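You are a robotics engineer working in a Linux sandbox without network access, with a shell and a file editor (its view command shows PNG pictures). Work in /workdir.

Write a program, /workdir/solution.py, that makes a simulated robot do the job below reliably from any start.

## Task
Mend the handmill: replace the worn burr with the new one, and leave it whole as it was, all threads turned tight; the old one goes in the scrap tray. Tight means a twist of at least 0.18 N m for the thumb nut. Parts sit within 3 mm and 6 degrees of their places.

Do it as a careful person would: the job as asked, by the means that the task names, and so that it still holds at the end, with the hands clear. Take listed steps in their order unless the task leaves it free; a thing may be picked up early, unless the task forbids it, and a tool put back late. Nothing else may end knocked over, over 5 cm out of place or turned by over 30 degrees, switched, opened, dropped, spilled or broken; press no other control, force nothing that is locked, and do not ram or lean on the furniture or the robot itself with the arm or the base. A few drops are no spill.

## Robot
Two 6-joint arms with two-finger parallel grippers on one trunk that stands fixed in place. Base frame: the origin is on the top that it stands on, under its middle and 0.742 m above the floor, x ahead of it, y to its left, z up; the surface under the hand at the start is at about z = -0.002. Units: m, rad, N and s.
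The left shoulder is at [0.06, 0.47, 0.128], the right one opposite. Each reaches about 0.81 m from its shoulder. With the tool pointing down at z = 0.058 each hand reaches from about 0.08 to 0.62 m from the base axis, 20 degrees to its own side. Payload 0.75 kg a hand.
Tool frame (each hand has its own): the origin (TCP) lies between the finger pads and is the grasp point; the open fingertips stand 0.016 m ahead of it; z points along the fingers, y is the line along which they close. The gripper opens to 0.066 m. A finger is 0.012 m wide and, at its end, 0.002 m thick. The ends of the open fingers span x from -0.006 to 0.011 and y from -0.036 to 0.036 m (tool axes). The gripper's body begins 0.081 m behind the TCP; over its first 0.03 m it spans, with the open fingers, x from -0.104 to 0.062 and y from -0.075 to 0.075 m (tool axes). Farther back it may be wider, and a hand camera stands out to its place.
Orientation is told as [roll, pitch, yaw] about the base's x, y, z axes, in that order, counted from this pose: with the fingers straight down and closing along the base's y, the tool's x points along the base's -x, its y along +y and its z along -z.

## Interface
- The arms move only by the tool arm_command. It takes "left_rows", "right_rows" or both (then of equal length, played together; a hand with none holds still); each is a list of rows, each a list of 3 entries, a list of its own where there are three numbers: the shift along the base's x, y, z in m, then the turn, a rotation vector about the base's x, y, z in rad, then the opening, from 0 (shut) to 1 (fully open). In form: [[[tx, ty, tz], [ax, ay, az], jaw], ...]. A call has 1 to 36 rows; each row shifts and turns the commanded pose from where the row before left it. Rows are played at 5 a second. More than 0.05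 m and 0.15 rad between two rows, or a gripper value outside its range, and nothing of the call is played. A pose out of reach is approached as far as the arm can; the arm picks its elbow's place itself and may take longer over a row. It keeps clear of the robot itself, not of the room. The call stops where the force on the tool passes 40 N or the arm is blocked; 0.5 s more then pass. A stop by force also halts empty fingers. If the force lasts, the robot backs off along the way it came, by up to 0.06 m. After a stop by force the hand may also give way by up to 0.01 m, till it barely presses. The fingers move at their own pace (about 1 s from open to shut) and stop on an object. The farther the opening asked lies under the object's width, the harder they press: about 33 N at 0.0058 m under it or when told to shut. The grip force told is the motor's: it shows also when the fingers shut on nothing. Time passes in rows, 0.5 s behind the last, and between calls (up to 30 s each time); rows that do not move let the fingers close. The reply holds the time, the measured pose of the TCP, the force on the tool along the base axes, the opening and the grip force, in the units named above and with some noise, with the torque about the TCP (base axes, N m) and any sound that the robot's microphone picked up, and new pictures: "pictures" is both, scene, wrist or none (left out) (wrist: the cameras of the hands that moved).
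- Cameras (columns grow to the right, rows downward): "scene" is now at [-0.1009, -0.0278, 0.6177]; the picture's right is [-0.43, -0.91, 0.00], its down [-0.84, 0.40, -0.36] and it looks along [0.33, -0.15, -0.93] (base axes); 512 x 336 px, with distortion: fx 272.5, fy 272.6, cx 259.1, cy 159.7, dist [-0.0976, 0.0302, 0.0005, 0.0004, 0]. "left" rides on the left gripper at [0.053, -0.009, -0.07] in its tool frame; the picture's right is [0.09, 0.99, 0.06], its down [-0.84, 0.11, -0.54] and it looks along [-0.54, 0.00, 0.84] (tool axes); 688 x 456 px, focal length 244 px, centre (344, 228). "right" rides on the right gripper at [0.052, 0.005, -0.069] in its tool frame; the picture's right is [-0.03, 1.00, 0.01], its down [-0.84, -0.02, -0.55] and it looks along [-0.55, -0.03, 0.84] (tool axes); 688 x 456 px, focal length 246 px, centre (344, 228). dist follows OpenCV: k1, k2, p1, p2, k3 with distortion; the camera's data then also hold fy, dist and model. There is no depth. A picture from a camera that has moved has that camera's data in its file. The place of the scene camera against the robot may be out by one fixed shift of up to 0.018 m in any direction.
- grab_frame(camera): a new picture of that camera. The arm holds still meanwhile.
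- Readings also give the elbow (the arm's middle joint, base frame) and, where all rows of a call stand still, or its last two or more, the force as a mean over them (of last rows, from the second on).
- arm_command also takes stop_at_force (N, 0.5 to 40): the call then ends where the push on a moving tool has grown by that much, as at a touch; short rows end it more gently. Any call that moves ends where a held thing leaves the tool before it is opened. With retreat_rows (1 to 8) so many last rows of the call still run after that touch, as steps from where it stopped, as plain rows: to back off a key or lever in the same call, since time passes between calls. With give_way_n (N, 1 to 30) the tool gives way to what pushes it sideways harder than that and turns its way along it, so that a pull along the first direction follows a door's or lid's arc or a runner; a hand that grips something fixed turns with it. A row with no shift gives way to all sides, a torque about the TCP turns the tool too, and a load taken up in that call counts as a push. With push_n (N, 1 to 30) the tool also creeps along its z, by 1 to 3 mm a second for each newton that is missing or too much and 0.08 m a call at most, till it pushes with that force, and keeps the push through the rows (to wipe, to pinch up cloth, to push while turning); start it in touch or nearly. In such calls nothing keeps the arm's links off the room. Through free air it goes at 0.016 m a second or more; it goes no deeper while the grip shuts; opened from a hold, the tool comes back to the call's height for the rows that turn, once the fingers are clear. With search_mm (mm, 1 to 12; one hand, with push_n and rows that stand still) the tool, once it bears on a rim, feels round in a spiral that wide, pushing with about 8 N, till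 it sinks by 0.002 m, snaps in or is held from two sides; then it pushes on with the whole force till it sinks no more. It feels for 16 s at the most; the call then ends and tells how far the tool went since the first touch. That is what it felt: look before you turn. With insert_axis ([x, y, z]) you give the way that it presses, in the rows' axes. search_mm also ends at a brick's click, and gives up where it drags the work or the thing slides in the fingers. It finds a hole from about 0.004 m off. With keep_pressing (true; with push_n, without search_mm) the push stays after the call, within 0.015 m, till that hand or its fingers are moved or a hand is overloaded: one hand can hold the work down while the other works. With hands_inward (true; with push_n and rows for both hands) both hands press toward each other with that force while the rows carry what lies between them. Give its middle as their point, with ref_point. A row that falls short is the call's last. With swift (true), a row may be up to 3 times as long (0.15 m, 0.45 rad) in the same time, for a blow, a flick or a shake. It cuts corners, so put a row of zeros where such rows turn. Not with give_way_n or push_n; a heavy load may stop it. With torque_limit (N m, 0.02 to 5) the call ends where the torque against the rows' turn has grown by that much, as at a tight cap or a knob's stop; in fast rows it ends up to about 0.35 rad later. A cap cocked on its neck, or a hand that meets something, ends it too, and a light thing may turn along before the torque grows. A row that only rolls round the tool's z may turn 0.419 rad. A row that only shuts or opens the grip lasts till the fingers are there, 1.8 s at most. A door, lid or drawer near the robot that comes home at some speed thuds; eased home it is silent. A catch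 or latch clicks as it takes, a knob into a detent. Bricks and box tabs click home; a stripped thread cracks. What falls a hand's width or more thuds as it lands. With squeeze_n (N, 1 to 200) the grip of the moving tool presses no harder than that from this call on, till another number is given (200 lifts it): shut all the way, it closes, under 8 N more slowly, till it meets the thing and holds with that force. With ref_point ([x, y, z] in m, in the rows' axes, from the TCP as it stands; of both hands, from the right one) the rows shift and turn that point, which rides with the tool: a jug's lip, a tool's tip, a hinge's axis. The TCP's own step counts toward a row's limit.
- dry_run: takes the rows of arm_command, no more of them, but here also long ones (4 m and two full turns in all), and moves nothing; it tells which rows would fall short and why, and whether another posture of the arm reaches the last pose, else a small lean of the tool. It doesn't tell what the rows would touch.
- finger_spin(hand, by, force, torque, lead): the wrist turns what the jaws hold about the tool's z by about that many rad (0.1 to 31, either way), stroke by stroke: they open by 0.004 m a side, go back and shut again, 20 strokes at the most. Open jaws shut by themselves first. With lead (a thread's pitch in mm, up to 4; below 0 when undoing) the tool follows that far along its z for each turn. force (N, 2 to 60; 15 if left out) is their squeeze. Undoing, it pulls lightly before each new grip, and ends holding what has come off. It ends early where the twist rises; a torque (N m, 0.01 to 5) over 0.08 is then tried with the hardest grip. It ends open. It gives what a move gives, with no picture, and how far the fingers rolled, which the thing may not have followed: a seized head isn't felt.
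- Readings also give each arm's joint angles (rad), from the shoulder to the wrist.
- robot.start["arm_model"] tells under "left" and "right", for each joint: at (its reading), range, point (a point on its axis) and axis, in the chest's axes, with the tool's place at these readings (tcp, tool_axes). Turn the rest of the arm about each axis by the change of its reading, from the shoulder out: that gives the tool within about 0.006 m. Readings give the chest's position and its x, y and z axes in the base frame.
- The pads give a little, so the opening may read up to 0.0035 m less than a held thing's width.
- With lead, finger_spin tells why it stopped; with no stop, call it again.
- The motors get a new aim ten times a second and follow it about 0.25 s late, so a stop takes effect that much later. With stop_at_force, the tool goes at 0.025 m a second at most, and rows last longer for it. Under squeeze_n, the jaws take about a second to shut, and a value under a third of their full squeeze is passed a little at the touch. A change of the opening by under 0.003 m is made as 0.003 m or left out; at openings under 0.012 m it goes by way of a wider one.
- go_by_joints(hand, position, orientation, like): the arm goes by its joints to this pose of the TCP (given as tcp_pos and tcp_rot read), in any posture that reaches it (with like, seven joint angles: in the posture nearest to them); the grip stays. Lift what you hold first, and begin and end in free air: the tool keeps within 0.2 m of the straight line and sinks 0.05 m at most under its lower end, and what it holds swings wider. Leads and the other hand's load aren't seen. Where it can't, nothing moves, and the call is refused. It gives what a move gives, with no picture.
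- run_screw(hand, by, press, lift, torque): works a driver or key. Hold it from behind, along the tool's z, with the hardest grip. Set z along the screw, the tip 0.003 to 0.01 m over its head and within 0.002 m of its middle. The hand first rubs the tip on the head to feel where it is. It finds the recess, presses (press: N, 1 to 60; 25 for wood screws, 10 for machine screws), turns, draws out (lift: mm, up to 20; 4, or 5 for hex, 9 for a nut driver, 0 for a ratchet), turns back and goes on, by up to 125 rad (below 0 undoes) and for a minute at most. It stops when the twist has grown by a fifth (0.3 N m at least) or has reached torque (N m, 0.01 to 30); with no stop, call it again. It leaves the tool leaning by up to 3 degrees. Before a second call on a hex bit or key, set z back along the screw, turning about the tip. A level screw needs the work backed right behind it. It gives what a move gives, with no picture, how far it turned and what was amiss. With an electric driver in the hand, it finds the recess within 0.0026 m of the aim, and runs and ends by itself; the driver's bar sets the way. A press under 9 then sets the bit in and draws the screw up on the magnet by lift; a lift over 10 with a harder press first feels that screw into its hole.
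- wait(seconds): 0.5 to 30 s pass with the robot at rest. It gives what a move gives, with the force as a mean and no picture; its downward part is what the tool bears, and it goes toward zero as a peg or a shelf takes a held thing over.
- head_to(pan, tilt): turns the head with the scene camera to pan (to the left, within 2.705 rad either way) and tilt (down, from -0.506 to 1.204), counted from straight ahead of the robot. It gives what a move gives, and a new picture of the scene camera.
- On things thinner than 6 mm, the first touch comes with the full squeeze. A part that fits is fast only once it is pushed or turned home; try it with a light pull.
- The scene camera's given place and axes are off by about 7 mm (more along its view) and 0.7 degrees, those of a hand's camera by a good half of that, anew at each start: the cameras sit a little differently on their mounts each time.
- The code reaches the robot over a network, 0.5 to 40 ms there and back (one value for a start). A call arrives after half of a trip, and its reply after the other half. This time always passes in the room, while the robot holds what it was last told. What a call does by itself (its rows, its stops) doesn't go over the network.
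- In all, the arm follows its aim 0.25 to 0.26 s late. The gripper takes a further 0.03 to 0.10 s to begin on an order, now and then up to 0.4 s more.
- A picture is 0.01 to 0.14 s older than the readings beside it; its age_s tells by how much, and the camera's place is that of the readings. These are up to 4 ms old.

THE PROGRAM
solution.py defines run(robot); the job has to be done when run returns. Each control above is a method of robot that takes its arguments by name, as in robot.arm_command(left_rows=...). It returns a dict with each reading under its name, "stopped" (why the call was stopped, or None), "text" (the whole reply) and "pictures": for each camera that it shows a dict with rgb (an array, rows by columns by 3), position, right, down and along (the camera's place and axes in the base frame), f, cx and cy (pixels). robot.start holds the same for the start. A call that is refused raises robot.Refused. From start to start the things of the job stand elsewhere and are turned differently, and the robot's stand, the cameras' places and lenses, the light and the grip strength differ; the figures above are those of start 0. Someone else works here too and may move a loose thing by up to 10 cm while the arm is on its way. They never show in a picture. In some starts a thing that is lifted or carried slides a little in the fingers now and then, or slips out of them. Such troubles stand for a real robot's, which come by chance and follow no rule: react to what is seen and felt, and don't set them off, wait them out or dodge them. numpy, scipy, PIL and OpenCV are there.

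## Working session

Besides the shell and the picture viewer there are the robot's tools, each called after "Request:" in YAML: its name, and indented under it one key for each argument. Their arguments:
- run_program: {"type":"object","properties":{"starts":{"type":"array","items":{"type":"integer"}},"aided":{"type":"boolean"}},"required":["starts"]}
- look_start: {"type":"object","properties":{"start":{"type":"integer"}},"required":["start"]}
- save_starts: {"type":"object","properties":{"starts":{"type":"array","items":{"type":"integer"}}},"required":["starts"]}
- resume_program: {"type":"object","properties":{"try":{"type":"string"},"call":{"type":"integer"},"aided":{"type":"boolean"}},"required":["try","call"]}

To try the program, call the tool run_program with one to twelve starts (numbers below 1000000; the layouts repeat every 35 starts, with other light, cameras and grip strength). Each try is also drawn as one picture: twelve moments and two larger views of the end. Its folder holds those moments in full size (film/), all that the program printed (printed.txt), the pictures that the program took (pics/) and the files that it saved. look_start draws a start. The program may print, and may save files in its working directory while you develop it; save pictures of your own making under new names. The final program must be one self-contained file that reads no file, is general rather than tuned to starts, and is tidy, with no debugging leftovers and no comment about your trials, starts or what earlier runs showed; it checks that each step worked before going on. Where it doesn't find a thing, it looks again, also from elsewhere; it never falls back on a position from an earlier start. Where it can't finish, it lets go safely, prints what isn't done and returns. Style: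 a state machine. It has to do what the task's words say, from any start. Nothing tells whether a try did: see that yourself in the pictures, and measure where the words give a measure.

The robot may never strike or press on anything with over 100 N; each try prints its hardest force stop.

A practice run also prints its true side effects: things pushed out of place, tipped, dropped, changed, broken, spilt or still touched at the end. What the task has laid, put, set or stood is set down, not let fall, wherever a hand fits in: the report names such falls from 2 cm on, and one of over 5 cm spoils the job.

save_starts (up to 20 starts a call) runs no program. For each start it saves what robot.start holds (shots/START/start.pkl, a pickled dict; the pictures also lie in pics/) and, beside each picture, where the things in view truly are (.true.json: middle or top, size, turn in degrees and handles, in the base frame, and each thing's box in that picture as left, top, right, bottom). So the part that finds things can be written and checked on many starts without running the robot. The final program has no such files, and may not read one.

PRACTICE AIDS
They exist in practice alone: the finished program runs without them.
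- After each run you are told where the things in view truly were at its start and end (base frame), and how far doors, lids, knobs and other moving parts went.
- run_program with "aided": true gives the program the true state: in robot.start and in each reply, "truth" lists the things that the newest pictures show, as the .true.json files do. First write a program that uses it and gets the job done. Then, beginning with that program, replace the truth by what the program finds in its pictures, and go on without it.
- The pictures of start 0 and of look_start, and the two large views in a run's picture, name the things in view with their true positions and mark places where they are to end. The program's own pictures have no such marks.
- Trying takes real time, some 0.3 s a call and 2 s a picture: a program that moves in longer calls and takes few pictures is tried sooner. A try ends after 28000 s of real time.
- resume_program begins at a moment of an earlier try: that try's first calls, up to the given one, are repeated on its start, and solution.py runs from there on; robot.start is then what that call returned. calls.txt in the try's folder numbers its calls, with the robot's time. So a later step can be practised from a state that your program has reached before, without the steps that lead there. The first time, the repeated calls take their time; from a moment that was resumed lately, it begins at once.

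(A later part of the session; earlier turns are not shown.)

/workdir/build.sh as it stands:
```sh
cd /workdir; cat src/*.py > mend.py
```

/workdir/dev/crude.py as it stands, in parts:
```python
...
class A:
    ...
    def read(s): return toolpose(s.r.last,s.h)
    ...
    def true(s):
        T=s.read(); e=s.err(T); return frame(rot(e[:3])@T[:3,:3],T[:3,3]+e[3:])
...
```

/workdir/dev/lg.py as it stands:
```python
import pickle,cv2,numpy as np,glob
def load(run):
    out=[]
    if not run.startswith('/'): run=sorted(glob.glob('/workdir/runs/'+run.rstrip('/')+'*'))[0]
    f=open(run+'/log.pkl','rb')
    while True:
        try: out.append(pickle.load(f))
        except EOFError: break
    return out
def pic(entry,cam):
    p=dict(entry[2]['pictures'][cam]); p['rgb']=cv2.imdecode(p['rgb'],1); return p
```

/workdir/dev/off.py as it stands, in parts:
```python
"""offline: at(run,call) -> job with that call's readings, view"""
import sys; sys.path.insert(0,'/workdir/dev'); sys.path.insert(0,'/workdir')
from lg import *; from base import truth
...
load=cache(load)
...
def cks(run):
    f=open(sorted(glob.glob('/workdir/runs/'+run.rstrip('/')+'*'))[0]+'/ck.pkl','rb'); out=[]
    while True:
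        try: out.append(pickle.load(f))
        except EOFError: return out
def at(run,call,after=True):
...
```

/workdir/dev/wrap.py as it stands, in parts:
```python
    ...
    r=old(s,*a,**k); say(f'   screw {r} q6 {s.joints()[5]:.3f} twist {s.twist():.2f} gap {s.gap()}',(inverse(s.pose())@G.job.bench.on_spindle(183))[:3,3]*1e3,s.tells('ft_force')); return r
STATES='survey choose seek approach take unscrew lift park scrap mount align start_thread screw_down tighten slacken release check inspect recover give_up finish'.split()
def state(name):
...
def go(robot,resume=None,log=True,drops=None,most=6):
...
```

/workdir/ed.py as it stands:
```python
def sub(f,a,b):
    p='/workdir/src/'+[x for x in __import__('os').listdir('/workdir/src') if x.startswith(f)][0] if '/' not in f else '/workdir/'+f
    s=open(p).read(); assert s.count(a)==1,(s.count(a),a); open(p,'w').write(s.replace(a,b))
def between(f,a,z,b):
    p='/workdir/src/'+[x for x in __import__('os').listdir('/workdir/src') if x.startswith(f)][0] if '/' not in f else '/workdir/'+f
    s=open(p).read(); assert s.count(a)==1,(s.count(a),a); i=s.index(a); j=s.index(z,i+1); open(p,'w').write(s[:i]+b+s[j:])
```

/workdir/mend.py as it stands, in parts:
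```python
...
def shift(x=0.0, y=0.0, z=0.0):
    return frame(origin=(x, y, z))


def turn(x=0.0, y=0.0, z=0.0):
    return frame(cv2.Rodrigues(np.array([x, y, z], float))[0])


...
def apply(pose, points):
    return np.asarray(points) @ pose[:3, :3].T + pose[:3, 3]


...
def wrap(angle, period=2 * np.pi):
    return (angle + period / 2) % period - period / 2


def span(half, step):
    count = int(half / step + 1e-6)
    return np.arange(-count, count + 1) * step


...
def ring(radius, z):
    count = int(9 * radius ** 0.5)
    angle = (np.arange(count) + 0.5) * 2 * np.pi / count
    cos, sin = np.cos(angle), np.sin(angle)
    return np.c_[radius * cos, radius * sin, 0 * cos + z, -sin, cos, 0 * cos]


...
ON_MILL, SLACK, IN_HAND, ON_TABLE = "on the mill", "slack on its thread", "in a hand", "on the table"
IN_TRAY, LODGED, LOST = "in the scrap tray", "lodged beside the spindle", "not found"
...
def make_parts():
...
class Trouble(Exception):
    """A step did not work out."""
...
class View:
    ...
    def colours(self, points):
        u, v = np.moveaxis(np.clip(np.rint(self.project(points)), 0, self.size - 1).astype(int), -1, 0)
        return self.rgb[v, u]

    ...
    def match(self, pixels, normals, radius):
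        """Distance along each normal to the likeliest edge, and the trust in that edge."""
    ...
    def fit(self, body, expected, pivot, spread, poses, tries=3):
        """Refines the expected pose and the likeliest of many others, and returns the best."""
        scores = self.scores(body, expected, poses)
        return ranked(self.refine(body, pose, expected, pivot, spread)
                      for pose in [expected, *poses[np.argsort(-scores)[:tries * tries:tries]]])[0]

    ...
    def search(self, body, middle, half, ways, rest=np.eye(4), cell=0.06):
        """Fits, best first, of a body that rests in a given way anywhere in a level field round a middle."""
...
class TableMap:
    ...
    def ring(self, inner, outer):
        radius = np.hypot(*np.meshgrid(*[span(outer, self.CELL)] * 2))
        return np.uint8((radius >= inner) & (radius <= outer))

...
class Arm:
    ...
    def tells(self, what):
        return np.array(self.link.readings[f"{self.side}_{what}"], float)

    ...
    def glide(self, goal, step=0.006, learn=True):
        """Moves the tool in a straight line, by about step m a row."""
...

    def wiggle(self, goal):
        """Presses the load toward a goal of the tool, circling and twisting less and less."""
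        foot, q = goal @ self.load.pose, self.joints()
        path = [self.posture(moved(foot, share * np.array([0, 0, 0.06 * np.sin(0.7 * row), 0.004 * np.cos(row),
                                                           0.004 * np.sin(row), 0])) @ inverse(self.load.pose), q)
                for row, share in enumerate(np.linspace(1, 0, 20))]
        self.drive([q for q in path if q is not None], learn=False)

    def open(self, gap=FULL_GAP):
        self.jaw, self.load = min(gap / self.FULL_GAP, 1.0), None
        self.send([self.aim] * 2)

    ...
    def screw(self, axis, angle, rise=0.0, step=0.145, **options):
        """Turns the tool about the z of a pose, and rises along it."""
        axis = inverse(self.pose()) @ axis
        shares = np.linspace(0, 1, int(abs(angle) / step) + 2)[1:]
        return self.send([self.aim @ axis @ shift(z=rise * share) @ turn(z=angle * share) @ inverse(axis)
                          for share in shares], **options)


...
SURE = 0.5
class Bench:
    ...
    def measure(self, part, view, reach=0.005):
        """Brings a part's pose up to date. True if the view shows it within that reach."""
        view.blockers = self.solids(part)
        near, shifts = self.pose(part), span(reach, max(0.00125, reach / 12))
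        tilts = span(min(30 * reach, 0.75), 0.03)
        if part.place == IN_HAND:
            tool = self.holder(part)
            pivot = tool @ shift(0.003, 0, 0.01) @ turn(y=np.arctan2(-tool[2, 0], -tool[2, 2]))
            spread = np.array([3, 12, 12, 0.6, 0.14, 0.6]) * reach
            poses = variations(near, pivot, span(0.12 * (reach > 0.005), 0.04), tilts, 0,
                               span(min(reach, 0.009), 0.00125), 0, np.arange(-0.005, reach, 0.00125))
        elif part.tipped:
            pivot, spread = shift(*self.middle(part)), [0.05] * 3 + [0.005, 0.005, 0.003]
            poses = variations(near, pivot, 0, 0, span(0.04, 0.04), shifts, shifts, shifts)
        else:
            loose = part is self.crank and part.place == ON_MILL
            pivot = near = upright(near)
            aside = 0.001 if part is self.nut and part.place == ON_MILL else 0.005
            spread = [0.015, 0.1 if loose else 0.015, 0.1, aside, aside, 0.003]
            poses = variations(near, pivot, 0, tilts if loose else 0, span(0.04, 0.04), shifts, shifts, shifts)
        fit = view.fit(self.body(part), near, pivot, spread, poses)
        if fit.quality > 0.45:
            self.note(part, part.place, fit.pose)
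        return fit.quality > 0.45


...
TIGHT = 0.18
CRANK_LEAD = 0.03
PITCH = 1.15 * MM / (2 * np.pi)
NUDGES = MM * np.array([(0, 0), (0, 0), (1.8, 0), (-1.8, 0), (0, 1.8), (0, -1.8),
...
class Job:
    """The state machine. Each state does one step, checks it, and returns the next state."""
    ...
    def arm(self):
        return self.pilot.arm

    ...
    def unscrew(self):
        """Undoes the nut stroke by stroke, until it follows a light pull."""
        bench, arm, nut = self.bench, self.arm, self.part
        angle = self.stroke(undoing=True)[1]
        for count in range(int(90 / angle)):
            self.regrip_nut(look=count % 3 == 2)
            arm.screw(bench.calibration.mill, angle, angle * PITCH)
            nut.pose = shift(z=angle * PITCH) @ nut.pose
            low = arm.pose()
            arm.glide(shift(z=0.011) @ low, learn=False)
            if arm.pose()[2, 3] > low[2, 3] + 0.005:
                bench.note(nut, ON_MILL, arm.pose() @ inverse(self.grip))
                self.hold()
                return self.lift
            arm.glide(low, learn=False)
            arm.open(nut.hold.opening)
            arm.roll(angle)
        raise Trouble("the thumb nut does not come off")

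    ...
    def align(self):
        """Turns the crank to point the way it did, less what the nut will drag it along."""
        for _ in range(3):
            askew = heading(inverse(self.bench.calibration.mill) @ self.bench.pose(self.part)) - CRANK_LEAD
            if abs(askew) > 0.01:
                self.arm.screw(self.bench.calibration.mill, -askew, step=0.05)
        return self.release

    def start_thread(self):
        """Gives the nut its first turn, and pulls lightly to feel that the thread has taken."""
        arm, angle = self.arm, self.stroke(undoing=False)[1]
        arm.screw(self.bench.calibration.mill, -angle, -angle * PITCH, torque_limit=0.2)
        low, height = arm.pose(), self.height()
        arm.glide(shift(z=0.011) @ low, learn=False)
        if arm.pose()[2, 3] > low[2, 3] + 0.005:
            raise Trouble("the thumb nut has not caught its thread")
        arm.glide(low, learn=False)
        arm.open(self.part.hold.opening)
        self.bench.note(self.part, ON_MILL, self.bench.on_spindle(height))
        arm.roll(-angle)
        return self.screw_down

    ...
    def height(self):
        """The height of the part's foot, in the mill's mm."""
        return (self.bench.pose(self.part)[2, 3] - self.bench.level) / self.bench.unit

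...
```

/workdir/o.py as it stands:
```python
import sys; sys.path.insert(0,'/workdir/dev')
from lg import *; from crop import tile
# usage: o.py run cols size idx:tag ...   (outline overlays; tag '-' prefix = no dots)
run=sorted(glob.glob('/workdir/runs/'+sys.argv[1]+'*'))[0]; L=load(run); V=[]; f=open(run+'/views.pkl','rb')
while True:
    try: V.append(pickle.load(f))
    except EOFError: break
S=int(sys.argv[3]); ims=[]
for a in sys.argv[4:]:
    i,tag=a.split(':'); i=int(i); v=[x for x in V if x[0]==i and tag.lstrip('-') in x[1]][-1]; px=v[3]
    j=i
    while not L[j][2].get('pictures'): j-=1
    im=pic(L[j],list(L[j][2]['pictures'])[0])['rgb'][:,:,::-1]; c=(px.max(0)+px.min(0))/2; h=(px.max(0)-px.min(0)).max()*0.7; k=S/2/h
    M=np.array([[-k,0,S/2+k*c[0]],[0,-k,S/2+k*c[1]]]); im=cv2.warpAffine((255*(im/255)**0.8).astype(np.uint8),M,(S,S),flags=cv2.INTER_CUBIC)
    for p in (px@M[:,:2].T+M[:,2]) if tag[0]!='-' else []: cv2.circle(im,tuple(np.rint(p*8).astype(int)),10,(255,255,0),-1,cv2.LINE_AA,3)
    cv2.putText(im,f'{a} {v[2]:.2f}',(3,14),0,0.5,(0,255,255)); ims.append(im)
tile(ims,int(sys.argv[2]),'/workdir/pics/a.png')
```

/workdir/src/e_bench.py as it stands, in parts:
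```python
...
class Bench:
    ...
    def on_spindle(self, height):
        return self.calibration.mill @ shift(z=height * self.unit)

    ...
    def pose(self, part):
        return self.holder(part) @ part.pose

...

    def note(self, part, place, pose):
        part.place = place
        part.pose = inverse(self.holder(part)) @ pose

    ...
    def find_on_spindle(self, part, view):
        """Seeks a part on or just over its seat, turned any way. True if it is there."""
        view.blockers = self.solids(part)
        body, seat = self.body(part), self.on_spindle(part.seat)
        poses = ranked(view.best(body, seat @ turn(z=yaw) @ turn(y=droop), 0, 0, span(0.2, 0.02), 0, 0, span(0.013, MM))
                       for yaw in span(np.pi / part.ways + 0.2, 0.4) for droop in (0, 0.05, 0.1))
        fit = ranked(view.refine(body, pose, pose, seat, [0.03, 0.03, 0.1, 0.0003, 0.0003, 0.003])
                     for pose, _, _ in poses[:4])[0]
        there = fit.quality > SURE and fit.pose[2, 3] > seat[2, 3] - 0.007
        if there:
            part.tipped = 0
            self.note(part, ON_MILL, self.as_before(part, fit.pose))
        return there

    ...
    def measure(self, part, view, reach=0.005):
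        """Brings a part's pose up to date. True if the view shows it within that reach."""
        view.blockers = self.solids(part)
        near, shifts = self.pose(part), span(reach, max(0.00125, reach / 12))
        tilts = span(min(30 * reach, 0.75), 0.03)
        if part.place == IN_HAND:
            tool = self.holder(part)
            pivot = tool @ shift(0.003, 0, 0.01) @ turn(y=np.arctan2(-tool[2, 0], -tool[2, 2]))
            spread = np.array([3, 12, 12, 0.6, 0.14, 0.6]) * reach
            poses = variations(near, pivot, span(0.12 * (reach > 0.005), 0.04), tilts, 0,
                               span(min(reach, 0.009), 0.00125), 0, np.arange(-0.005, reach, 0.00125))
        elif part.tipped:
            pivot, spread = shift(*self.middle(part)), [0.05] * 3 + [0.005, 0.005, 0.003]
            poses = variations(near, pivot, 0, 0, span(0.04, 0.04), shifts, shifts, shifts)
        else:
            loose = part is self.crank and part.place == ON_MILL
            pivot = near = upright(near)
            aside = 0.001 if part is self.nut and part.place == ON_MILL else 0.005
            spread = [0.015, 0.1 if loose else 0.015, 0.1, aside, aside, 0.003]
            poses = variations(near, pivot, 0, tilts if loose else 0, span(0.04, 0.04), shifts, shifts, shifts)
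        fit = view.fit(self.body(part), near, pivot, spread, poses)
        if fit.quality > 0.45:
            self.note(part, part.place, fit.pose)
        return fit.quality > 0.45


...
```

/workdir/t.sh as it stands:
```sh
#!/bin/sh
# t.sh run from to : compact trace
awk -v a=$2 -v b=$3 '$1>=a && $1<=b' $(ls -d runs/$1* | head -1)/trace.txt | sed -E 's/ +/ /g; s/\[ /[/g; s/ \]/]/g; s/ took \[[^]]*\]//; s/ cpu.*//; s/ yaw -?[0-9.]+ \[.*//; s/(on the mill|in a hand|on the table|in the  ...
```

```bash
cd /workdir; python3 - <<'E'
import sys; sys.path.insert(0,'/workdir')
from ed import *
sub('d','''    def wiggle(self, goal):
''','''    def pull(self):
        """Pulls up, a little more each time, until what the fingers grip either follows or clearly holds
        the hand back. True if it follows; else the hand goes down again."""
        low = self.pose()
        for rise in 0.011, 0.016, 0.021:
            self.glide(shift(z=rise) @ low, learn=False)
            if self.pose()[2, 3] > low[2, 3] + 0.007:
                return True
            if self.tells("ft_force")[2] < -10:
                break
        self.glide(low, learn=False)
        return False

    def wiggle(self, goal):
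''')
sub('f','''            low = arm.pose()
            arm.glide(shift(z=0.011) @ low, learn=False)
            if arm.pose()[2, 3] > low[2, 3] + 0.005:
''','''            if arm.pull():
''')
sub('f','''                return self.lift
            arm.glide(low, learn=False)
''','''                return self.lift
''')
sub('f','''        low, height = arm.pose(), self.height()
        arm.glide(shift(z=0.011) @ low, learn=False)
        if arm.pose()[2, 3] > low[2, 3] + 0.005:
            raise Trouble("the thumb nut has not caught its thread")
        arm.glide(low, learn=False)
''','''        height = self.height()
        if arm.pull():
            raise Trouble("the thumb nut has not caught its thread")
''')
E
sh build.sh; cat > /tmp/k4.py <<'E'
import sys,re; sys.path.insert(0,'/workdir/dev')
from off import *
import off
def brass(b,v,pose):
    c=np.median(v.colours(apply(pose,ring(10,15.5)[:,:3]*b.unit)),axis=0); return c[1]/(c[2]+1)
for r in sorted(glob.glob('/workdir/runs/04[025]_*'))[int(sys.argv[1])::2]:
    R=r.split('/')[-1]; T=open(r+'/trace.txt').read().split('\n')
    real=[(int(l.split()[0]),float(re.search(r' q(\d\.\d+)',l)[1])) for l in T if 'thumb nut on the mill q' in l]; o=[]
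    for n,q in real[:3]+real[-2:]:
        job,b,v=at(R,n,False)
        if b.nut.place==ON_MILL and b.measure(b.nut,v,0.008): o.append(brass(b,v,b.pose(b.nut)))
    f=[]
    for n in [int(l.split()[0]) for l in T if 'crank on the mill q' in l][:2]:
        job,b,v=at(R,n); b.note(b.nut,ON_MILL,b.on_spindle(180)); ok=b.measure(b.nut,v,0.008)
        f.append(f"{'OK' if ok else '--'} z{b.nut.pose[2,3]*1e3:.0f} c{brass(b,v,b.pose(b.nut)):.1f}")
    i=[i for i,l in enumerate(T) if 'SEEK crank' in l][0]; n=int(T[i+1].split()[0]); job,b,v=at(R,n); b.note(b.nut,LOST,b.on_spindle(180))
    print(R[-3:],f'real q{min(q for n,q in real)} c{min(o):.1f}-{max(o):.1f} | false',*f,'seek',v and b.find_on_spindle(b.nut,v),flush=True); off.load.cache_clear(); off.cks.cache_clear()
E
export OMP_NUM_THREADS=1; python3 /tmp/k4.py 0 > /tmp/k40.txt 2>&1 & python3 /tmp/k4.py 1; wait; cat /tmp/k40.txt
```

```text
104 real q0.64 c1.8-1.9 | false -- z6 c1.2 -- z6 c1.2 seek False
110 real q0.64 c1.9-2.1 | false -- z6 c1.2 -- z6 c1.0 seek False
115 real q0.66 c1.9-2.0 | false -- z6 c1.2 -- z6 c1.1 seek False
117 real q0.62 c1.7-1.8 | false -- z6 c1.2 -- z6 c1.1 seek False
119 real q0.62 c1.8-1.9 | false -- z6 c1.3 -- z6 c1.3 seek False
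121 real q0.58 c1.6-2.1 | false -- z6 c1.2 -- z6 c1.1 seek False
123 real q0.61 c1.7-1.9 | false OK z-11 c1.1 -- z6 c1.1 seek False
125 real q0.69 c1.8-1.9 | false -- z6 c1.5 -- z6 c1.1 seek False
127 real q0.67 c1.7-1.7 | false -- z6 c1.3 -- z6 c1.1 seek False
129 real q0.6 c1.8-2.0 | false -- z6 c1.1 -- z6 c1.1 seek False
131 real q0.64 c1.7-2.0 | false OK z-10 c1.1 -- z6 c1.1 seek False
133 real q0.5 c1.6-1.9 | false -- z6 c1.4 -- z6 c1.2 seek False
135 real q0.6 c1.8-1.9 | false OK z-10 c1.1 -- z6 c1.2 seek False
138 real q0.54 c1.5-1.8 | false -- z6 c1.2 -- z6 c1.2 seek False
101 real q0.59 c1.5-1.6 | false -- z6 c1.0 -- z6 c1.1 seek False
107 real q0.62 c1.5-1.7 | false -- z6 c1.0 -- z6 c1.0 seek False
114 real q0.68 c1.9-2.1 | false -- z6 c1.3 -- z6 c1.1 seek False
116 real q0.58 c1.4-1.7 | false -- z6 c1.1 -- z6 c1.1 seek False
118 real q0.59 c1.6-1.8 | false OK z-10 c1.0 -- z6 c1.1 seek False
120 real q0.61 c2.1-2.3 | false -- z6 c1.5 -- z6 c1.1 seek False
122 real q0.63 c1.6-1.7 | false OK z-11 c1.0 -- z6 c1.1 seek False
124 real q0.55 c1.7-2.2 | false -- z6 c1.5 -- z6 c1.5 seek False
126 real q0.62 c2.1-2.3 | false OK z-10 c1.0 -- z6 c1.2 seek False
128 real q0.61 c1.8-1.8 | false OK z-10 c1.0 -- z6 c1.2 seek False
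130 real q0.62 c1.7-1.8 | false -- z6 c1.2 -- z6 c1.1 seek False
132 real q0.63 c1.5-1.7 | false OK z-11 c1.0 -- z6 c1.1 seek False
134 real q0.61 c1.6-1.7 | false -- z6 c1.2 -- z6 c1.1 seek False
137 real q0.62 c1.7-1.7 | false -- z6 c1.0 -- z6 c1.0 seek False
```

```bash
cd /workdir; python3 - <<'E'
import sys; sys.path.insert(0,'/workdir')
from ed import *
sub('e','there = fit.quality > SURE and fit.pose[2, 3] > seat[2, 3] - 0.007','there = fit.quality > SURE and not self.sunk(part, fit.pose)')
sub('e','''        if fit.quality > 0.45:
            self.note(part, part.place, fit.pose)
        return fit.quality > 0.45
''','''        there = fit.quality > 0.45 and not (part.place == ON_MILL and self.sunk(part, fit.pose))
        if there:
            self.note(part, part.place, fit.pose)
        return there
''')
sub('e','''    def note(self, part, place, pose):
''','''    def sunk(self, part, pose):
        """Whether a pose lies too far under the part's seat to be true."""
        return pose[2, 3] < self.on_spindle(part.seat)[2, 3] - 0.007

    def note(self, part, place, pose):
''')
E
sh build.sh; cat > /tmp/k5.py <<'E'
import sys,re,glob,collections,numpy as np
sys.path.insert(0,'/workdir'); import mend
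P={p.name:p for p in mend.make_parts()}
Q=collections.defaultdict(list)
for r in sorted(glob.glob('/workdir/runs/04[025]_*')):
    st=None; unit=1; prev=None; hs=[]
    for l in open(r+'/trace.txt'):
        w=l.split(); tag=r[-3:]+':'+w[0]
        if w[1].isupper() and w[1]!='END':
            if st=='MOUNT' and hs and part!='thumb nut': Q['h-seat',part].append((hs[-1]-P[part].seat,tag))
            if st in('PARK','SCRAP') and hs: Q['h-down',part].append((hs[-1],tag))
            st=w[1]; part=re.search(r'[A-Z] (.*) clock',l)[1]; hs=[]
        if m:=re.search(r'unit (\S+)',l): unit=float(m[1])
        if m:=re.match(r'\d+\s+(mill .|.* (on the mill|in a hand|on the table|scrap tray)) q(\S+)',l): Q['q',m[1]+(' SURVEY' if st=='SURVEY' else '')].append((float(m[3]),tag))
        if w[1]=='shut': Q['slack',part].append((P[part].holds[0].width*unit-float(w[2])*1e3,tag))
        if w[1]=='push':
            hs.append(float(w[-1]))
            if st=='LIFT' and len(hs)==1: Q['lag',part+(' mill' if hs[0]>150 else '')].append((float(re.search(r'(\S+?)\s*\]',l)[1]),tag))
        if w[1]=='cand' and st=='SURVEY' and (m:=re.search(r'\[\((\d\.\d+)',l)): Q['cand','new'].append((float(m[1]),tag))
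for k in sorted(Q):
    v=sorted(Q[k]); f=lambda x:' '.join(f'{a:.2f}@{b}' for a,b in x)
    print(*k,len(v),'|',f(v[:4]),'| med',round(v[len(v)//2][0],2),*(['|',f(v[-3:])] if k[0] not in('q','lag','cand') else []))
E
python3 /tmp/k5.py
```

```text
cand new 67 | 0.22@123:31 0.26@104:41 0.31@104:46 0.31@104:56 | med 0.62
h-down crank 29 | 3.20@129:138 3.40@119:462 3.50@115:150 3.90@101:147 | med 5.2 | 6.60@124:178 6.80@122:145 7.10@123:135
h-down hopper 28 | -0.60@122:178 -0.20@104:232 -0.00@115:183 -0.00@132:171 | med 0.6 | 1.20@134:167 1.30@116:192 5.80@131:159
h-down runner 35 | -1.00@116:341 -0.50@118:321 -0.50@133:258 -0.30@124:436 | med 0.4 | 16.10@132:201 28.10@124:372 28.20@124:272
h-down thumb nut 28 | -0.80@133:164 -0.50@121:118 -0.30@127:117 -0.20@101:116 | med 0.1 | 1.00@119:105 1.00@124:148 1.20@135:143
h-down worn burr 28 | 2.40@119:260 2.70@134:234 3.00@127:243 3.10@129:240 | med 4.2 | 5.10@131:305 5.20@121:253 5.40@110:251
h-seat crank 29 | -0.80@117:404 -0.50@110:440 -0.40@107:436 -0.40@126:387 | med 1.4 | 3.20@116:461 3.20@120:407 4.40@110:403
h-seat hopper 27 | -0.10@104:428 -0.10@117:366 -0.10@130:359 0.00@122:372 | med 0.2 | 0.80@107:400 0.80@137:409 1.40@131:439
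h-seat new burr 27 | -1.40@110:287 -1.30@126:270 -1.20@115:291 -1.20@138:277 | med 3.4 | 5.00@119:298 5.40@128:296 6.00@123:281
h-seat runner 27 | -0.60@126:304 -0.50@101:316 -0.50@107:352 -0.50@123:317 | med -0.3 | 0.10@133:372 0.20@127:317 0.30@137:354
lag crank 29 | -8.10@119:447 -3.10@119:401 -2.60@116:444 -2.50@104:446 | med -1.5
lag crank mill 29 | -7.20@110:418 -7.20@130:134 -7.00@119:122 -6.90@117:139 | med -5.3
lag hopper 27 | -5.00@101:332 -4.90@104:403 -4.90@119:351 -4.70@117:342 | med -3.3
lag hopper mill 28 | -7.20@129:153 -6.60@110:163 -5.90@124:194 -5.60@130:162 | med -3.1
lag new burr 27 | -12.10@123:255 -8.40@134:254 -8.00@137:282 -6.80@118:372 | med -4.3
lag runner 46 | -17.30@131:198 -17.10@131:202 -15.90@131:196 -15.30@131:200 | med -6.5
lag runner mill 28 | -11.50@110:197 -10.60@130:193 -10.40@134:183 -10.30@116:210 | med -6.9
lag thumb nut 27 | -2.70@104:480 -2.60@126:404 -2.50@138:406 -2.10@129:421 | med -1.2
lag thumb nut mill 29 | -6.00@123:87 -5.60@132:94 -5.10@120:105 -5.00@114:93 | med -2.6
lag worn burr mill 28 | -13.60@120:236 -13.00@115:233 -12.80@128:232 -12.30@104:284 | med -10.9
q crank in a hand 145 | 0.62@116:457 0.65@116:451 0.66@101:136 0.66@101:141 | med 0.75
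q crank on the mill 90 | 0.17@119:422 0.65@116:134 0.71@116:466 0.71@128:134 | med 0.79
q crank on the table 88 | 0.72@119:444 0.73@128:394 0.76@116:438 0.76@118:130 | med 0.84
q hopper in a hand 165 | 0.30@104:405 0.78@101:347 0.78@121:367 0.79@116:422 | med 0.88
q hopper on the mill 83 | 0.76@116:164 0.76@116:429 0.76@133:206 0.78@116:168 | med 0.84
q hopper on the table 84 | 0.14@133:382 0.18@133:382 0.80@128:185 0.81@101:329 | med 0.87
q mill l 418 | 0.54@119:359 0.55@101:339 0.57@138:335 0.58@120:168 | med 0.77
q mill l SURVEY 145 | 0.67@122:5 0.68@128:9 0.69@101:5 0.71@128:13 | med 0.8
q mill r 338 | 0.50@128:323 0.51@128:278 0.52@122:282 0.52@128:235 | med 0.74
q mill r SURVEY 143 | 0.60@133:16 0.67@117:16 0.67@127:24 0.68@122:16 | med 0.78
q new burr in a hand 81 | 0.55@116:302 0.57@116:292 0.58@134:257 0.59@118:385 | med 0.65
q new burr on the mill 27 | 0.65@121:299 0.65@127:289 0.68@114:285 0.69@132:312 | med 0.76
q new burr on the table 56 | 0.07@107:282 0.32@107:282 0.62@137:274 0.64@122:271 | med 0.73
q runner in a hand 166 | 0.12@124:294 0.22@124:294 0.25@116:326 0.25@124:304 | med 0.7
q runner on the mill 85 | 0.58@118:431 0.61@104:246 0.61@116:382 0.61@123:175 | med 0.69
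q runner on the table 109 | 0.11@129:294 0.26@129:294 0.27@132:205 0.56@124:246 | med 0.74
q thumb nut in a hand 112 | 0.56@116:495 0.59@118:91 0.60@128:442 0.61@124:681 | med 0.7
q thumb nut on the mill 243 | 0.50@133:42 0.52@133:45 0.54@138:61 0.55@124:784 | med 0.69
q thumb nut on the table 84 | 0.04@124:643 0.09@124:643 0.56@101:413 0.57@117:419 | med 0.73
q worn burr in a hand 56 | 0.63@115:236 0.65@117:245 0.67@101:234 0.67@104:294 | med 0.72
q worn burr in the scrap tray 28 | 0.67@116:270 0.69@137:267 0.71@101:252 0.71@132:273 | med 0.75
q worn burr on the mill 60 | 0.64@104:277 0.64@115:228 0.65@114:215 0.65@118:333 | med 0.72
slack crank 60 | -9.27@119:446 0.58@125:127 0.65@129:384 0.65@132:124 | med 0.88 | 1.05@110:381 1.05@110:417 1.08@110:131
slack hopper 55 | -0.25@130:161 -0.19@121:163 -0.16@134:320 0.12@110:162 | med 1.9 | 2.14@131:143 2.15@114:337 2.23@132:152
slack new burr 27 | 0.40@134:253 0.43@123:254 0.45@119:277 0.53@129:259 | med 0.67 | 1.19@101:264 1.27@124:486 1.27@130:258
slack runner 68 | -0.03@133:242 -0.01@133:355 0.07@137:316 0.07@137:336 | med 1.1 | 1.94@131:366 1.99@129:308 2.00@125:188
slack thumb nut 434 | 0.56@115:426 0.62@132:519 0.62@132:90 0.62@133:121 | med 1.04 | 1.77@110:44 1.77@110:70 1.78@135:78
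slack worn burr 30 | -1.70@119:229 0.40@119:241 0.40@134:214 0.43@123:215 | med 0.66 | 1.19@110:234 1.21@117:234 1.27@130:223
```

```bash
cd /workdir; ./t.sh 042_start119 398 428 | cut -c1-170; echo; ./t.sh 042_start119 222 242 | cut -c1-170; python3 o.py 045_start133 3 400 42:nut 45:nut 42:-nut
```

```text
398 push [2. -1.9 -1.6 0.2 0. 2.2] F [-8.1 6.9 23.9] h 0.6
399 push [-0. -0. -0. 0. -0. 0.] F [-1.8 -0.8 5.9] h 0.6
400 shut 0.0123 29.9
400 LIFT crank clock 716.5
401 push [1.8 2.9 -3.4 -2.5 2.6 -3.1] F [-0.8 0.6 -3.] h 38.1
402 settle 1 [7.6 7.2 -4.8 -3.1 3. -3.9]
403 crank q0.75 d [-5.2 -1.1 -7.2 0.1 0.2 0.] [30.6 0.1 11.9] r[179.9 -11.2 -179.8] ERR [4.7 -0.4 1.3] yaw -1 tilt 0/1
403 slide crank [0.9 -3.9 3.2 1.3 0. 3.6]
403 MOUNT crank clock 719.5
407 settle 1 [0.4 0. -3.2 -0.7 0.3 0.1]
408 crank q0.73 d [0.9 -0.7 -1.8 0.1 -0. 0.] [30.6 0.2 11.9] r[180. -11.3 -179.7] ERR [-0.4 -0.2 -0.] yaw -1 tilt 0/0
408 slide crank [0.5 -3. 5.1 1.3 0. 3.6]
409 settle 1 [-0.7 -0.6 -3.8 -0.6 -0.1 -0.8]
410 push [-5.6 -0.5 -1.8 0. -1. 4.] F [0.1 -0.9 1.] h 174.9
412 settle 2 [4.3 1.2 -4. -0.3 0.6 0.4]
413 crank q0.74 d [2.4 -1. -0. 0. 0.1 0.2] [30.6 0.2 11.7] r[-180. -11.4 -179.7] ERR [-0.9 -0.9 0.4] yaw -1 tilt 0/1
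413 slide crank [-0.4 -0.6 5.3 1.4 0. 3.5]
416 settle 3 [-2.3 -1.6 -2.2 -0. 0.1 0.8]
417 push [-5.1 0.4 2.1 -0.3 -0.3 1.1] F [0.4 -0.4 1.3] h 162.0
417 ALIGN crank clock 740.0
418 screw False q6 -0.303 twist -0.08 gap 0.0123 [25.9 -0.1 -8.6] [0. -0.7 0.2]
418 RELEASE crank clock 740.7
419 push [-1.9 -1.9 2.3 0.3 -0.1 1.2] F [-0.1 -3.5 1.6] h 163.1
420 ! ['heard: thud, thud']
421 CHECK crank clock 744.7
422 crank q0.17 d [0. 0. 0. 0. 0. 0.] [-0.4 0.5 1.3] r[0.1 -0.2 1.3] ERR [102.8 107. 170.5] yaw -52 tilt 0/90
422 RECOVER crank clock 744.7
424 push [3. 0.4 0.4 0. 0.9 -0.9] F [-1.4 1.7 -2.2] h 163.1
424 SEEK crank clock 748.8

224 mill r q0.63 raw [-1.5 0.9 11.6 -0.1 0.6 0.2] unit 0.987
224 worn burr q0.72 d [-0.8 2.5 1.9 -0.7 0.5 -0.3] [-0.5 -0.7 -0.3] r[-0.1 -0. 0.1] ERR [0.4 0.5 -0.2] yaw -1 tilt 0/0
224 TAKE worn burr clock 448.0
225 settle 1 [1.8 -0.8 -4.6 0.3 -0.9 -0.1]
227 mill r q0.68 raw [1.1 1.4 5.1 0.2 0. 0.1] unit 0.987
227 worn burr q0.73 d [0.5 -1.8 -0.6 0.2 0.2 -0.] [-0.7 -0.4 -0.3] r[-0. -0. 0.1] ERR [0.6 0.7 -0.3] yaw -1 tilt 0/0
228 settle 1 [1.2 -0.7 2.2 0.1 -0.2 -0.6]
229 shut 0.0552 29.7
229 RECOVER worn burr clock 454.4
231 push [-6.4 -0.4 -1.7 0.2 0.8 -2.4] F [0.6 5.6 -1.1] h 76.2
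231 APPROACH worn burr clock 457.2
236 mill r q0.65 raw [-2.1 -2.7 2.5 -0.1 0. -0.2] unit 0.987
236 worn burr q0.71 d [1.1 1.2 3.6 -0.1 -0.1 0.2] [-0.6 -0.5 -0.1] r[-0.1 0. 0.3] ERR [0.5 0.6 -0.1] yaw -0 tilt 0/0
236 TAKE worn burr clock 463.6
237 settle 1 [5. -1.6 -5.1 0.9 -0.2 2.3]
239 mill r q0.66 raw [1.1 0.5 2.4 0.2 -0. 0.1] unit 0.987
239 worn burr q0.73 d [-0.7 -0.2 -6.2 -0. 0.1 -0.1] [-0.6 -0.5 -0.2] r[-0.1 0. -0.1] ERR [0.5 0.6 -0.2] yaw -1 tilt 0/0
240 settle 1 [-0.4 0.8 1.6 -0.5 0.2 -0.2]
241 shut 0.0531 29.6
241 LIFT worn burr clock 469.8
242 push [-22.2 15.5 10.2 -2.9 1.6 -11.6] F [-0.5 0. -3.5] h 191.2
```

View /workdir/pics/a.png

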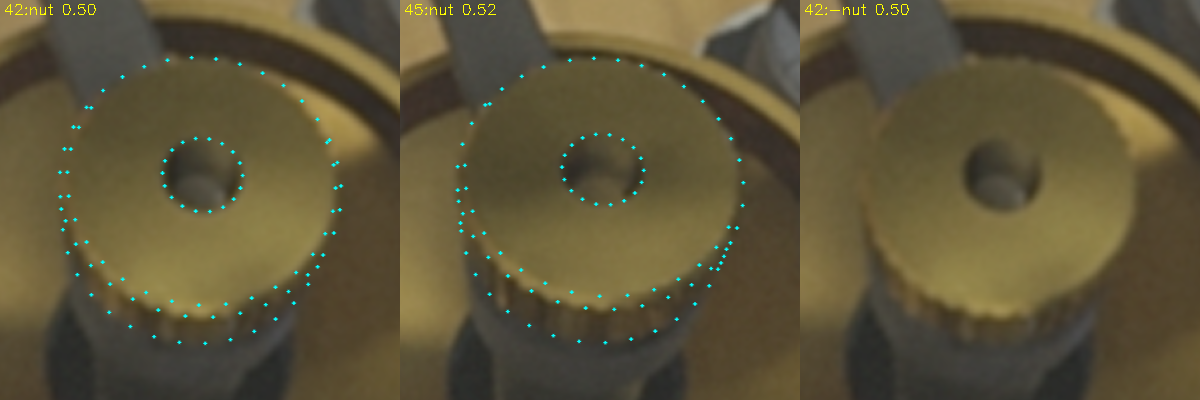

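```bash
cd /workdir; cat > /tmp/k6.py <<'E'
import sys,re,glob
for r in sorted(glob.glob('/workdir/runs/'+sys.argv[1]+'_*')):
    T=[re.sub(r'\s+',' ',l) for l in open(r+'/trace.txt')]
    f=lambda l:re.sub(r'.*?\] (\[.*?\]) r(\[.*?\]).*tilt (\S+)',r'\1\2 \3',l)
    C=[i for i,l in enumerate(T) if 'crank on the mill q' in l]
    for a in [i for i,l in enumerate(T) if 'ALIGN' in l]:
        c=[i for i in C if i>a][0]; p=[l for l in T[a:c] if 'push' in l][-1]; s=[l for l in T[:a] if 'crank in a hand' in l][-1]
        print(r[-3:],'off',T[C[0]].split()[-1],'| held',s.split()[-1],p[p.index('F'):],'->',f(T[c]),*[l for l in T[a:c] if '!' in l])
E
python3 /tmp/k6.py '04[025]'; grep -l "did not stay" runs/*/printed.txt | xargs grep -c "crank did not stay"
```

```text
101 off 6/7 | held 0/1 F [ 0. 0.8 -0.9] h 160.3  -> [ 0. -0.4 1.3][-0.4 6.1 0.4] 6/6 
104 off 2/2 | held 0/0 F [ 0.6 -1. -0.5] h 160.6  -> [-0.2 0.2 1.7][-0.4 6.3 1.9] 6/6 
107 off 7/7 | held 0/0 F [ 0.2 -1.1 -0.3] h 161.3  -> [-0.8 -0.4 1.4][0.3 7. 1.2] 7/7 
110 off 3/3 | held 0/0 F [-0.1 2.5 -2.7] h 159.9  -> [-1.1 -0.3 4.4][ 0.2 12.7 1.4] 13/13 
110 off 3/3 | held 0/0 F [-0.4 1.4 3.1] h 161.2  -> [-0.5 0. 0.8][-0.5 6. 1.5] 6/6 
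114 off 3/3 | held 0/0 F [ 1.1 -3.8 2.5] h 161.3  -> [-0.9 0.2 1.4][-0.6 6.4 1. ] 6/6 
115 off 7/7 | held 0/0 F [ 0.6 -0.1 2.6] h 161.4  -> [0.4 0.6 1.1][-0.7 6.3 1. ] 6/6 
116 off 6/7 | held 0/1 F [-1. 2.8 -2.5] h 161.0  -> [-0.5 0.1 0.5][-0.2 5.6 1.2] 6/6 
117 off 3/3 | held 0/1 F [-0.2 -3. 2.9] h 161.1  -> [-0.7 0.6 1.3][-0.2 6.6 -0. ] 7/7 
118 off 7/7 | held 0/0 F [ 0.9 0.2 -1.1] h 161.3  -> [-0.3 -0.1 1.4][0.3 6.3 0.9] 6/6 
119 off 1/1 | held 0/1 F [-0.1 -3.5 1.6] h 163.1  -> [-0.4 0.5 1.3][ 0.1 -0.2 1.3] 0/90  420 ! ['heard: thud, thud'] 
119 off 1/1 | held 0/1 F [-1.2 3.4 -3.4] h 161.9  -> [-0.6 -0. 1.4][0.5 6.8 1.5] 7/7 
120 off 7/7 | held 0/1 F [ 0.5 -2.1 1.2] h 160.5  -> [-0.1 0.1 1.6][-0.8 6.2 -0.8] 6/6 
121 off 7/7 | held 0/1 F [-0.7 1.3 -2.6] h 161.1  -> [0.3 0.9 0.8][-0. 6.6 1.2] 7/7 
122 off 2/2 | held 0/1 F [ 0.2 -0.4 1.1] h 160.7  -> [-0.7 0.4 1. ][-0.8 6.1 0.3] 6/6 
122 off 2/2 | held 0/1 F [ 0. 0.8 -1.4] h 162.1  -> [ 0.2 -0.2 0.5][-0. 1.1 0.3] 1/1 
123 off 6/6 | held 0/0 F [ 0.1 -0.9 -1.7] h 161.4  -> [-1. 0.4 1.3][-0. 6.6 0.6] 7/7 
124 off 6/7 | held 1/2 F [-0.7 -1.2 -0.5] h 161.0  -> [-0. -0.3 0.6][0.3 5.8 1.8] 6/6 
126 off 7/7 | held 0/1 F [ 0.5 -3.4 -0.4] h 160.8  -> [-1. 0.2 1.1][-0. 6.1 1.6] 6/6 
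127 off 7/7 | held 0/0 F [ 0.6 0.1 -1. ] h 162.5  -> [-0.3 -0.7 1.5][-0.5 6.3 0.9] 6/6 
128 off 6/7 | held 1/1 F [ 1.4 -3.4 1.4] h 160.1  -> [0.1 0.4 0.8][-0.2 5.7 0.1] 6/6 
129 off 3/3 | held 0/0 F [ 0.2 0.4 -1.7] h 162.2  -> [-0.1 -0.8 1.6][-0. 6.5 1.3] 6/7 
130 off 2/2 | held 0/1 F [ 0.5 -1.8 -0.1] h 160.3  -> [-0.4 0.4 0.7][-0.9 6.5 -0.3] 7/7 
131 off 7/7 | held 0/0 F [ 0.8 -1.9 0.3] h 161.5  -> [-1. 0.3 1.2][-0. 6.1 0.7] 6/6 
132 off 7/7 | held 1/1 F [ 1.1 -0.6 1.1] h 161.1  -> [ 0.1 -0.4 1.1][-0.1 6.4 1. ] 6/6 
133 off 6/7 | held 0/1 F [ 0. 0.2 -1.5] h 161.2  -> [-0.2 0. 1.7][-0.3 6.3 0.3] 6/7 
134 off 7/7 | held 0/1 F [ 0.7 -4.5 1.6] h 160.7  -> [-0.1 -0. 1.7][-0.4 6.6 0.8] 7/7 
135 off 7/7 | held 0/1 F [ 1.2 -3. 0. ] h 162.2  -> [-0.5 0.3 1.6][0. 6.3 1.1] 6/6 
137 off 7/7 | held 0/1 F [-0.5 2.5 -2.9] h 160.7  -> [-0.8 -0.6 1. ][0.2 6.2 0.8] 6/6 
138 off 3/3 | held 0/1 F [-0.1 0. 0.8] h 160.7  -> [0.2 0.1 1.4][-0.3 6.4 -1.2] 6/6 
runs/026_start3/printed.txt:0
runs/037_start30/printed.txt:0
runs/038_start44/printed.txt:8
runs/042_start119/printed.txt:1
runs/045_start132/printed.txt:0
```

```bash
cd /workdir; grep -hE "(on the mill|in a hand|on the table|scrap tray) q0\.(3[3-9]|4)" runs/03[78]_*/trace.txt runs/04[025]_*/trace.txt | tr -s ' ' | sed -E 's/ d \[.*ERR/ ERR/' | cut -c1-120 | head -40; python3 - <<'E'
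import sys; sys.path.insert(0,'/workdir')
from ed import *
sub('f','''                self.arm.screw(self.bench.calibration.mill, -askew, step=0.05)
        return self.release
''','''                self.arm.screw(self.bench.calibration.mill, -askew, step=0.05)
        return self.release if self.bench.nut.place == ON_MILL else self.ease

    def ease(self):
        """Lowers the crank's heavy end until its hub wedges on the shaft, lest it topple when let go."""
        shoulder = self.bench.pose(self.part) @ shift(x=11.7 * self.bench.unit) @ turn(x=-np.pi / 2)
        self.arm.screw(shoulder, CRANK_DROOP + shoulder[2, 0], step=0.02)
        return self.release
''')
sub('f','CRANK_LEAD = 0.03\n','CRANK_LEAD, CRANK_DROOP = 0.03, 0.11\n')
sub('/workdir/dev/wrap.py','mount align start_thread','mount align ease start_thread')
E
sh build.sh; grep -n ALIGN runs/040_start110/trace.txt | head -1; cat > solution.py <<'E'
import sys; sys.path.insert(0,'/workdir/dev')
import wrap, mend
from mend import *
def run(robot):
    left=[6]; old=Job.choose
    def choose(s):
        left[0]-=1
        if not left[0]: return None
        s.moves.insert(0,(s.bench.crank,ON_MILL)); old(s); return s.approach
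    Job.choose=choose
    wrap.go(robot,resume=('042_start119',417))
E
```

```text
88 thumb nut in a hand q0.37 ERR [ 1.1 -2.2 1.8] yaw 9 tilt 0/34
248 runner in a hand q0.36 ERR [ 2.5 0.7 33.9] yaw 15 tilt 0/1
221 crank on the table q0.42 ERR [118.1 160. 5.2] yaw 51 tilt 80/160
221 crank on the table q0.45 ERR [118.1 160. 5.2] yaw 51 tilt 80/160
747 crank on the mill q0.36 ERR [ 3.7 -5. 0.9] yaw 15 tilt 1/0
767 crank on the mill q0.34 ERR [ 3.1 -3.7 0.6] yaw 14 tilt 1/0
788 crank on the mill q0.41 ERR [ 3.6 -3. 0.9] yaw 13 tilt 1/0
807 crank on the mill q0.45 ERR [-4.5 -0.1 -0.1] yaw 6 tilt 0/0
824 crank on the mill q0.39 ERR [ 2.2 -3.3 0.5] yaw 13 tilt 1/0
862 crank on the mill q0.36 ERR [ 2.3 -3.3 0.5] yaw 13 tilt 1/0
881 crank on the mill q0.40 ERR [ 2.7 -3.3 0.5] yaw 13 tilt 1/0
900 crank on the mill q0.39 ERR [ 2.4 -3.6 0.6] yaw 13 tilt 1/0
173 thumb nut on the table q0.49 ERR [-1. -0.3 -7. ] yaw -4 tilt 176/180
326 runner in a hand q0.35 ERR [ 4.7 1.1 25.1] yaw 7 tilt 1/0
304 runner in a hand q0.38 ERR [-1.7 12. 0.3] yaw -8 tilt 6/35
332:403 ALIGN crank clock 730.7 cpu 92 wall 631Traceback (most recent call last):
  File "<stdin>", line 15, in <module>
  File "/workdir/ed.py", line 3, in sub
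    s=open(p).read(); assert s.count(a)==1,(s.count(a),a); open(p,'w').write(s.replace(a,b))
      ~~~~^^^
FileNotFoundError: [Errno 2] No such file or directory: '/workdir//workdir/dev/wrap.py'
```

Request:
resume_program:
  try: "042_start119"
  call: 417
  aided: true

```text
start 119: the program crashed; ended at 740 s after 0 calls; force stops 0; side effects: quern crank is still touched; picture: runs/051_start119/film.png
truly, at the start (base frame, m): new burr middle [0.084, -0.1, 0.001], turned 2.0 degrees; runner with its shaft middle [0.196, 0.029, 0.124], turned -90.0 degrees; brass hopper middle [0.196, 0.029, 0.105], turned -90.0 degrees; crank middle [0.196, -0.011, 0.176], turned -90.0 degrees; thumb nut middle [0.196, 0.029, 0.175], turned 11.0 degrees; scrap tray top [0.297, -0.369, -0.001], turned 142.0 degrees; leaflet middle [0.449, 0.345, 0.131], turned -76.0 degrees; sealed herb jar middle [0.529, -0.237, 0.065], turned -150.0 degrees; scrap tray middle [0.297, -0.369, 0.005], turned 142.0 degrees; sealed herb jar middle [0.578, -0.339, 0.065], turned -85.0 degrees; sealed herb jar middle [0.552, -0.454, 0.065], turned -57.0 degrees
truly, at the end (base frame, m): runner with its shaft middle [0.196, 0.029, 0.124], turned -90.0 degrees; brass hopper middle [0.196, 0.028, 0.105], turned -91.0 degrees; crank middle [0.196, -0.01, 0.177], turned -90.0 degrees; thumb nut middle [0.208, 0.219, 0.003], turned -17.0 degrees; worn burr middle [0.295, -0.371, 0.005], turned 121.0 degrees; scrap tray top [0.297, -0.369, -0.001], turned 142.0 degrees; scrap tray middle [0.297, -0.369, 0.005], turned 142.0 degrees; sealed herb jar middle [0.529, -0.237, 0.065], turned -150.0 degrees; leaflet middle [0.449, 0.345, 0.131], turned -76.0 degrees; sealed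 herb jar middle [0.552, -0.454, 0.065], turned -57.0 degrees
Traceback (most recent call last):
  File "solution.py", line 11, in run
    wrap.go(robot,resume=('042_start119',417))
    ^^^^^^^
AttributeError: 'function' object has no attribute 'go'
```

```bash
cd /workdir; python3 - <<'E'
import sys; sys.path.insert(0,'/workdir')
from ed import *
sub('dev/wrap.py','mount align start_thread','mount align ease start_thread')
sub('e','''        tilts = span(min(30 * reach, 0.75), 0.03)
''','''        tilts = span(min(30 * reach, 0.75), 0.03)
        mounted = part.place == ON_MILL
        loose, threaded = mounted and part is self.crank, mounted and part is self.nut
''')
sub('e','''            loose = part is self.crank and part.place == ON_MILL
''','')
sub('e','aside = 0.001 if part is self.nut and part.place == ON_MILL else 0.005','aside = 0.001 if threaded else 0.005')
sub('e','there = fit.quality > 0.45 and not (part.place == ON_MILL and self.sunk(part, fit.pose))','there = fit.quality > (0.4 if threaded else 0.45) and not (mounted and self.sunk(part, fit.pose))')
E
sh build.sh; cat > solution.py <<'E'
import sys; sys.path.insert(0,'/workdir/dev')
import wrap
from mend import Job, ON_MILL
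def run(robot):
    left=[6]; old=Job.choose
    def choose(s):
        left[0]-=1
        if not left[0]: return None
        s.moves.insert(0,(s.bench.crank,ON_MILL)); old(s); return s.approach
    Job.choose=choose
    wrap.go(robot,resume=('042_start119',417))
E
```

```text
(no output)
```

Request:
resume_program:
  try: "042_start119"
  call: 417
  aided: true

```text
start 119: the program ran to its end; ended at 1014 s after 230 calls; force stops 0; side effects: none; picture: runs/052_start119/film.png
truly, at the start (base frame, m): new burr middle [0.084, -0.1, 0.001], turned 2.0 degrees; runner with its shaft middle [0.196, 0.029, 0.124], turned -90.0 degrees; brass hopper middle [0.196, 0.029, 0.105], turned -90.0 degrees; crank middle [0.196, -0.011, 0.176], turned -90.0 degrees; thumb nut middle [0.196, 0.029, 0.175], turned 11.0 degrees; scrap tray top [0.297, -0.369, -0.001], turned 142.0 degrees; leaflet middle [0.449, 0.345, 0.131], turned -76.0 degrees; sealed herb jar middle [0.529, -0.237, 0.065], turned -150.0 degrees; scrap tray middle [0.297, -0.369, 0.005], turned 142.0 degrees; sealed herb jar middle [0.578, -0.339, 0.065], turned -85.0 degrees; sealed herb jar middle [0.552, -0.454, 0.065], turned -57.0 degrees
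truly, at the end (base frame, m): runner with its shaft middle [0.196, 0.029, 0.124], turned -88.0 degrees; brass hopper middle [0.197, 0.03, 0.105], turned -90.0 degrees; crank middle [0.198, -0.012, 0.173], turned -88.0 degrees; thumb nut middle [0.208, 0.219, 0.003], turned -17.0 degrees; worn burr middle [0.295, -0.371, 0.005], turned 121.0 degrees; scrap tray top [0.297, -0.369, -0.001], turned 142.0 degrees; scrap tray middle [0.297, -0.369, 0.005], turned 142.0 degrees; sealed herb jar middle [0.529, -0.237, 0.065], turned -150.0 degrees; leaflet middle [0.449, 0.345, 0.131], turned -76.0 degrees; sealed herb jar middle [0.552, -0.454, 0.065], turned -57.0 degrees
Trouble: the crank is not on its seat.
```

```bash
cd /workdir; python3 /tmp/k6.py 052; ./t.sh 052_start119 0 12 | cut -c1-170
```

```text
0 ALIGN crank clock 740.0
1 screw False q6 -0.302 twist -0.10 gap 0.0123 [26. 0. -8.7] [-0.2 -0.4 1.]
1 EASE crank clock 740.9
2 screw False q6 -0.284 twist -0.05 gap 0.0123 [27. -0.3 -11.5] [-1.4 4.7 -1.2]
2 RELEASE crank clock 742.7
3 push [1. 2. -0.2 0. 0.1 -0.1] F [0.2 -0.9 -1.7] h 159.2
5 CHECK crank clock 746.8
6 crank q0.78 d [136.8 7.9 19.1 -0.5 -0.6 7.4] [-1.1 -0.1 4.9] r[-0.5 14.5 2.] ERR [-0.9 0.4 0.3] yaw -1 tilt 15/15
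6 RECOVER crank clock 746.8
8 push [-2.6 -0.8 -0.1 0.4 1.1 1.4] F [-1. 5.8 -3.2] h 166.7
8 APPROACH crank clock 751.2
11 crank q0.81 d [-0.2 1.7 1.9 0.1 -0.3 0.] [-0.9 0. 4.9] r[-0.6 14.5 2.1] ERR [-0.7 0.2 0.3] yaw -1 tilt 15/15
11 TAKE crank clock 753.5
12 settle 1 [-1. -0.6 1.4 -0.2 -0.4 -1.2]Traceback (most recent call last):
  File "/tmp/k6.py", line 7, in <module>
    c=[i for i in C if i>a][0]; p=[l for l in T[a:c] if 'push' in l][-1]; s=[l for l in T[:a] if 'crank in a hand' in l][-1]
                                                                            ~~~~~~~~~~~~~~~~~~~~~~~~~~~~~~~~~~~~~~~~~~~~^^^^
IndexError: list index out of range
```

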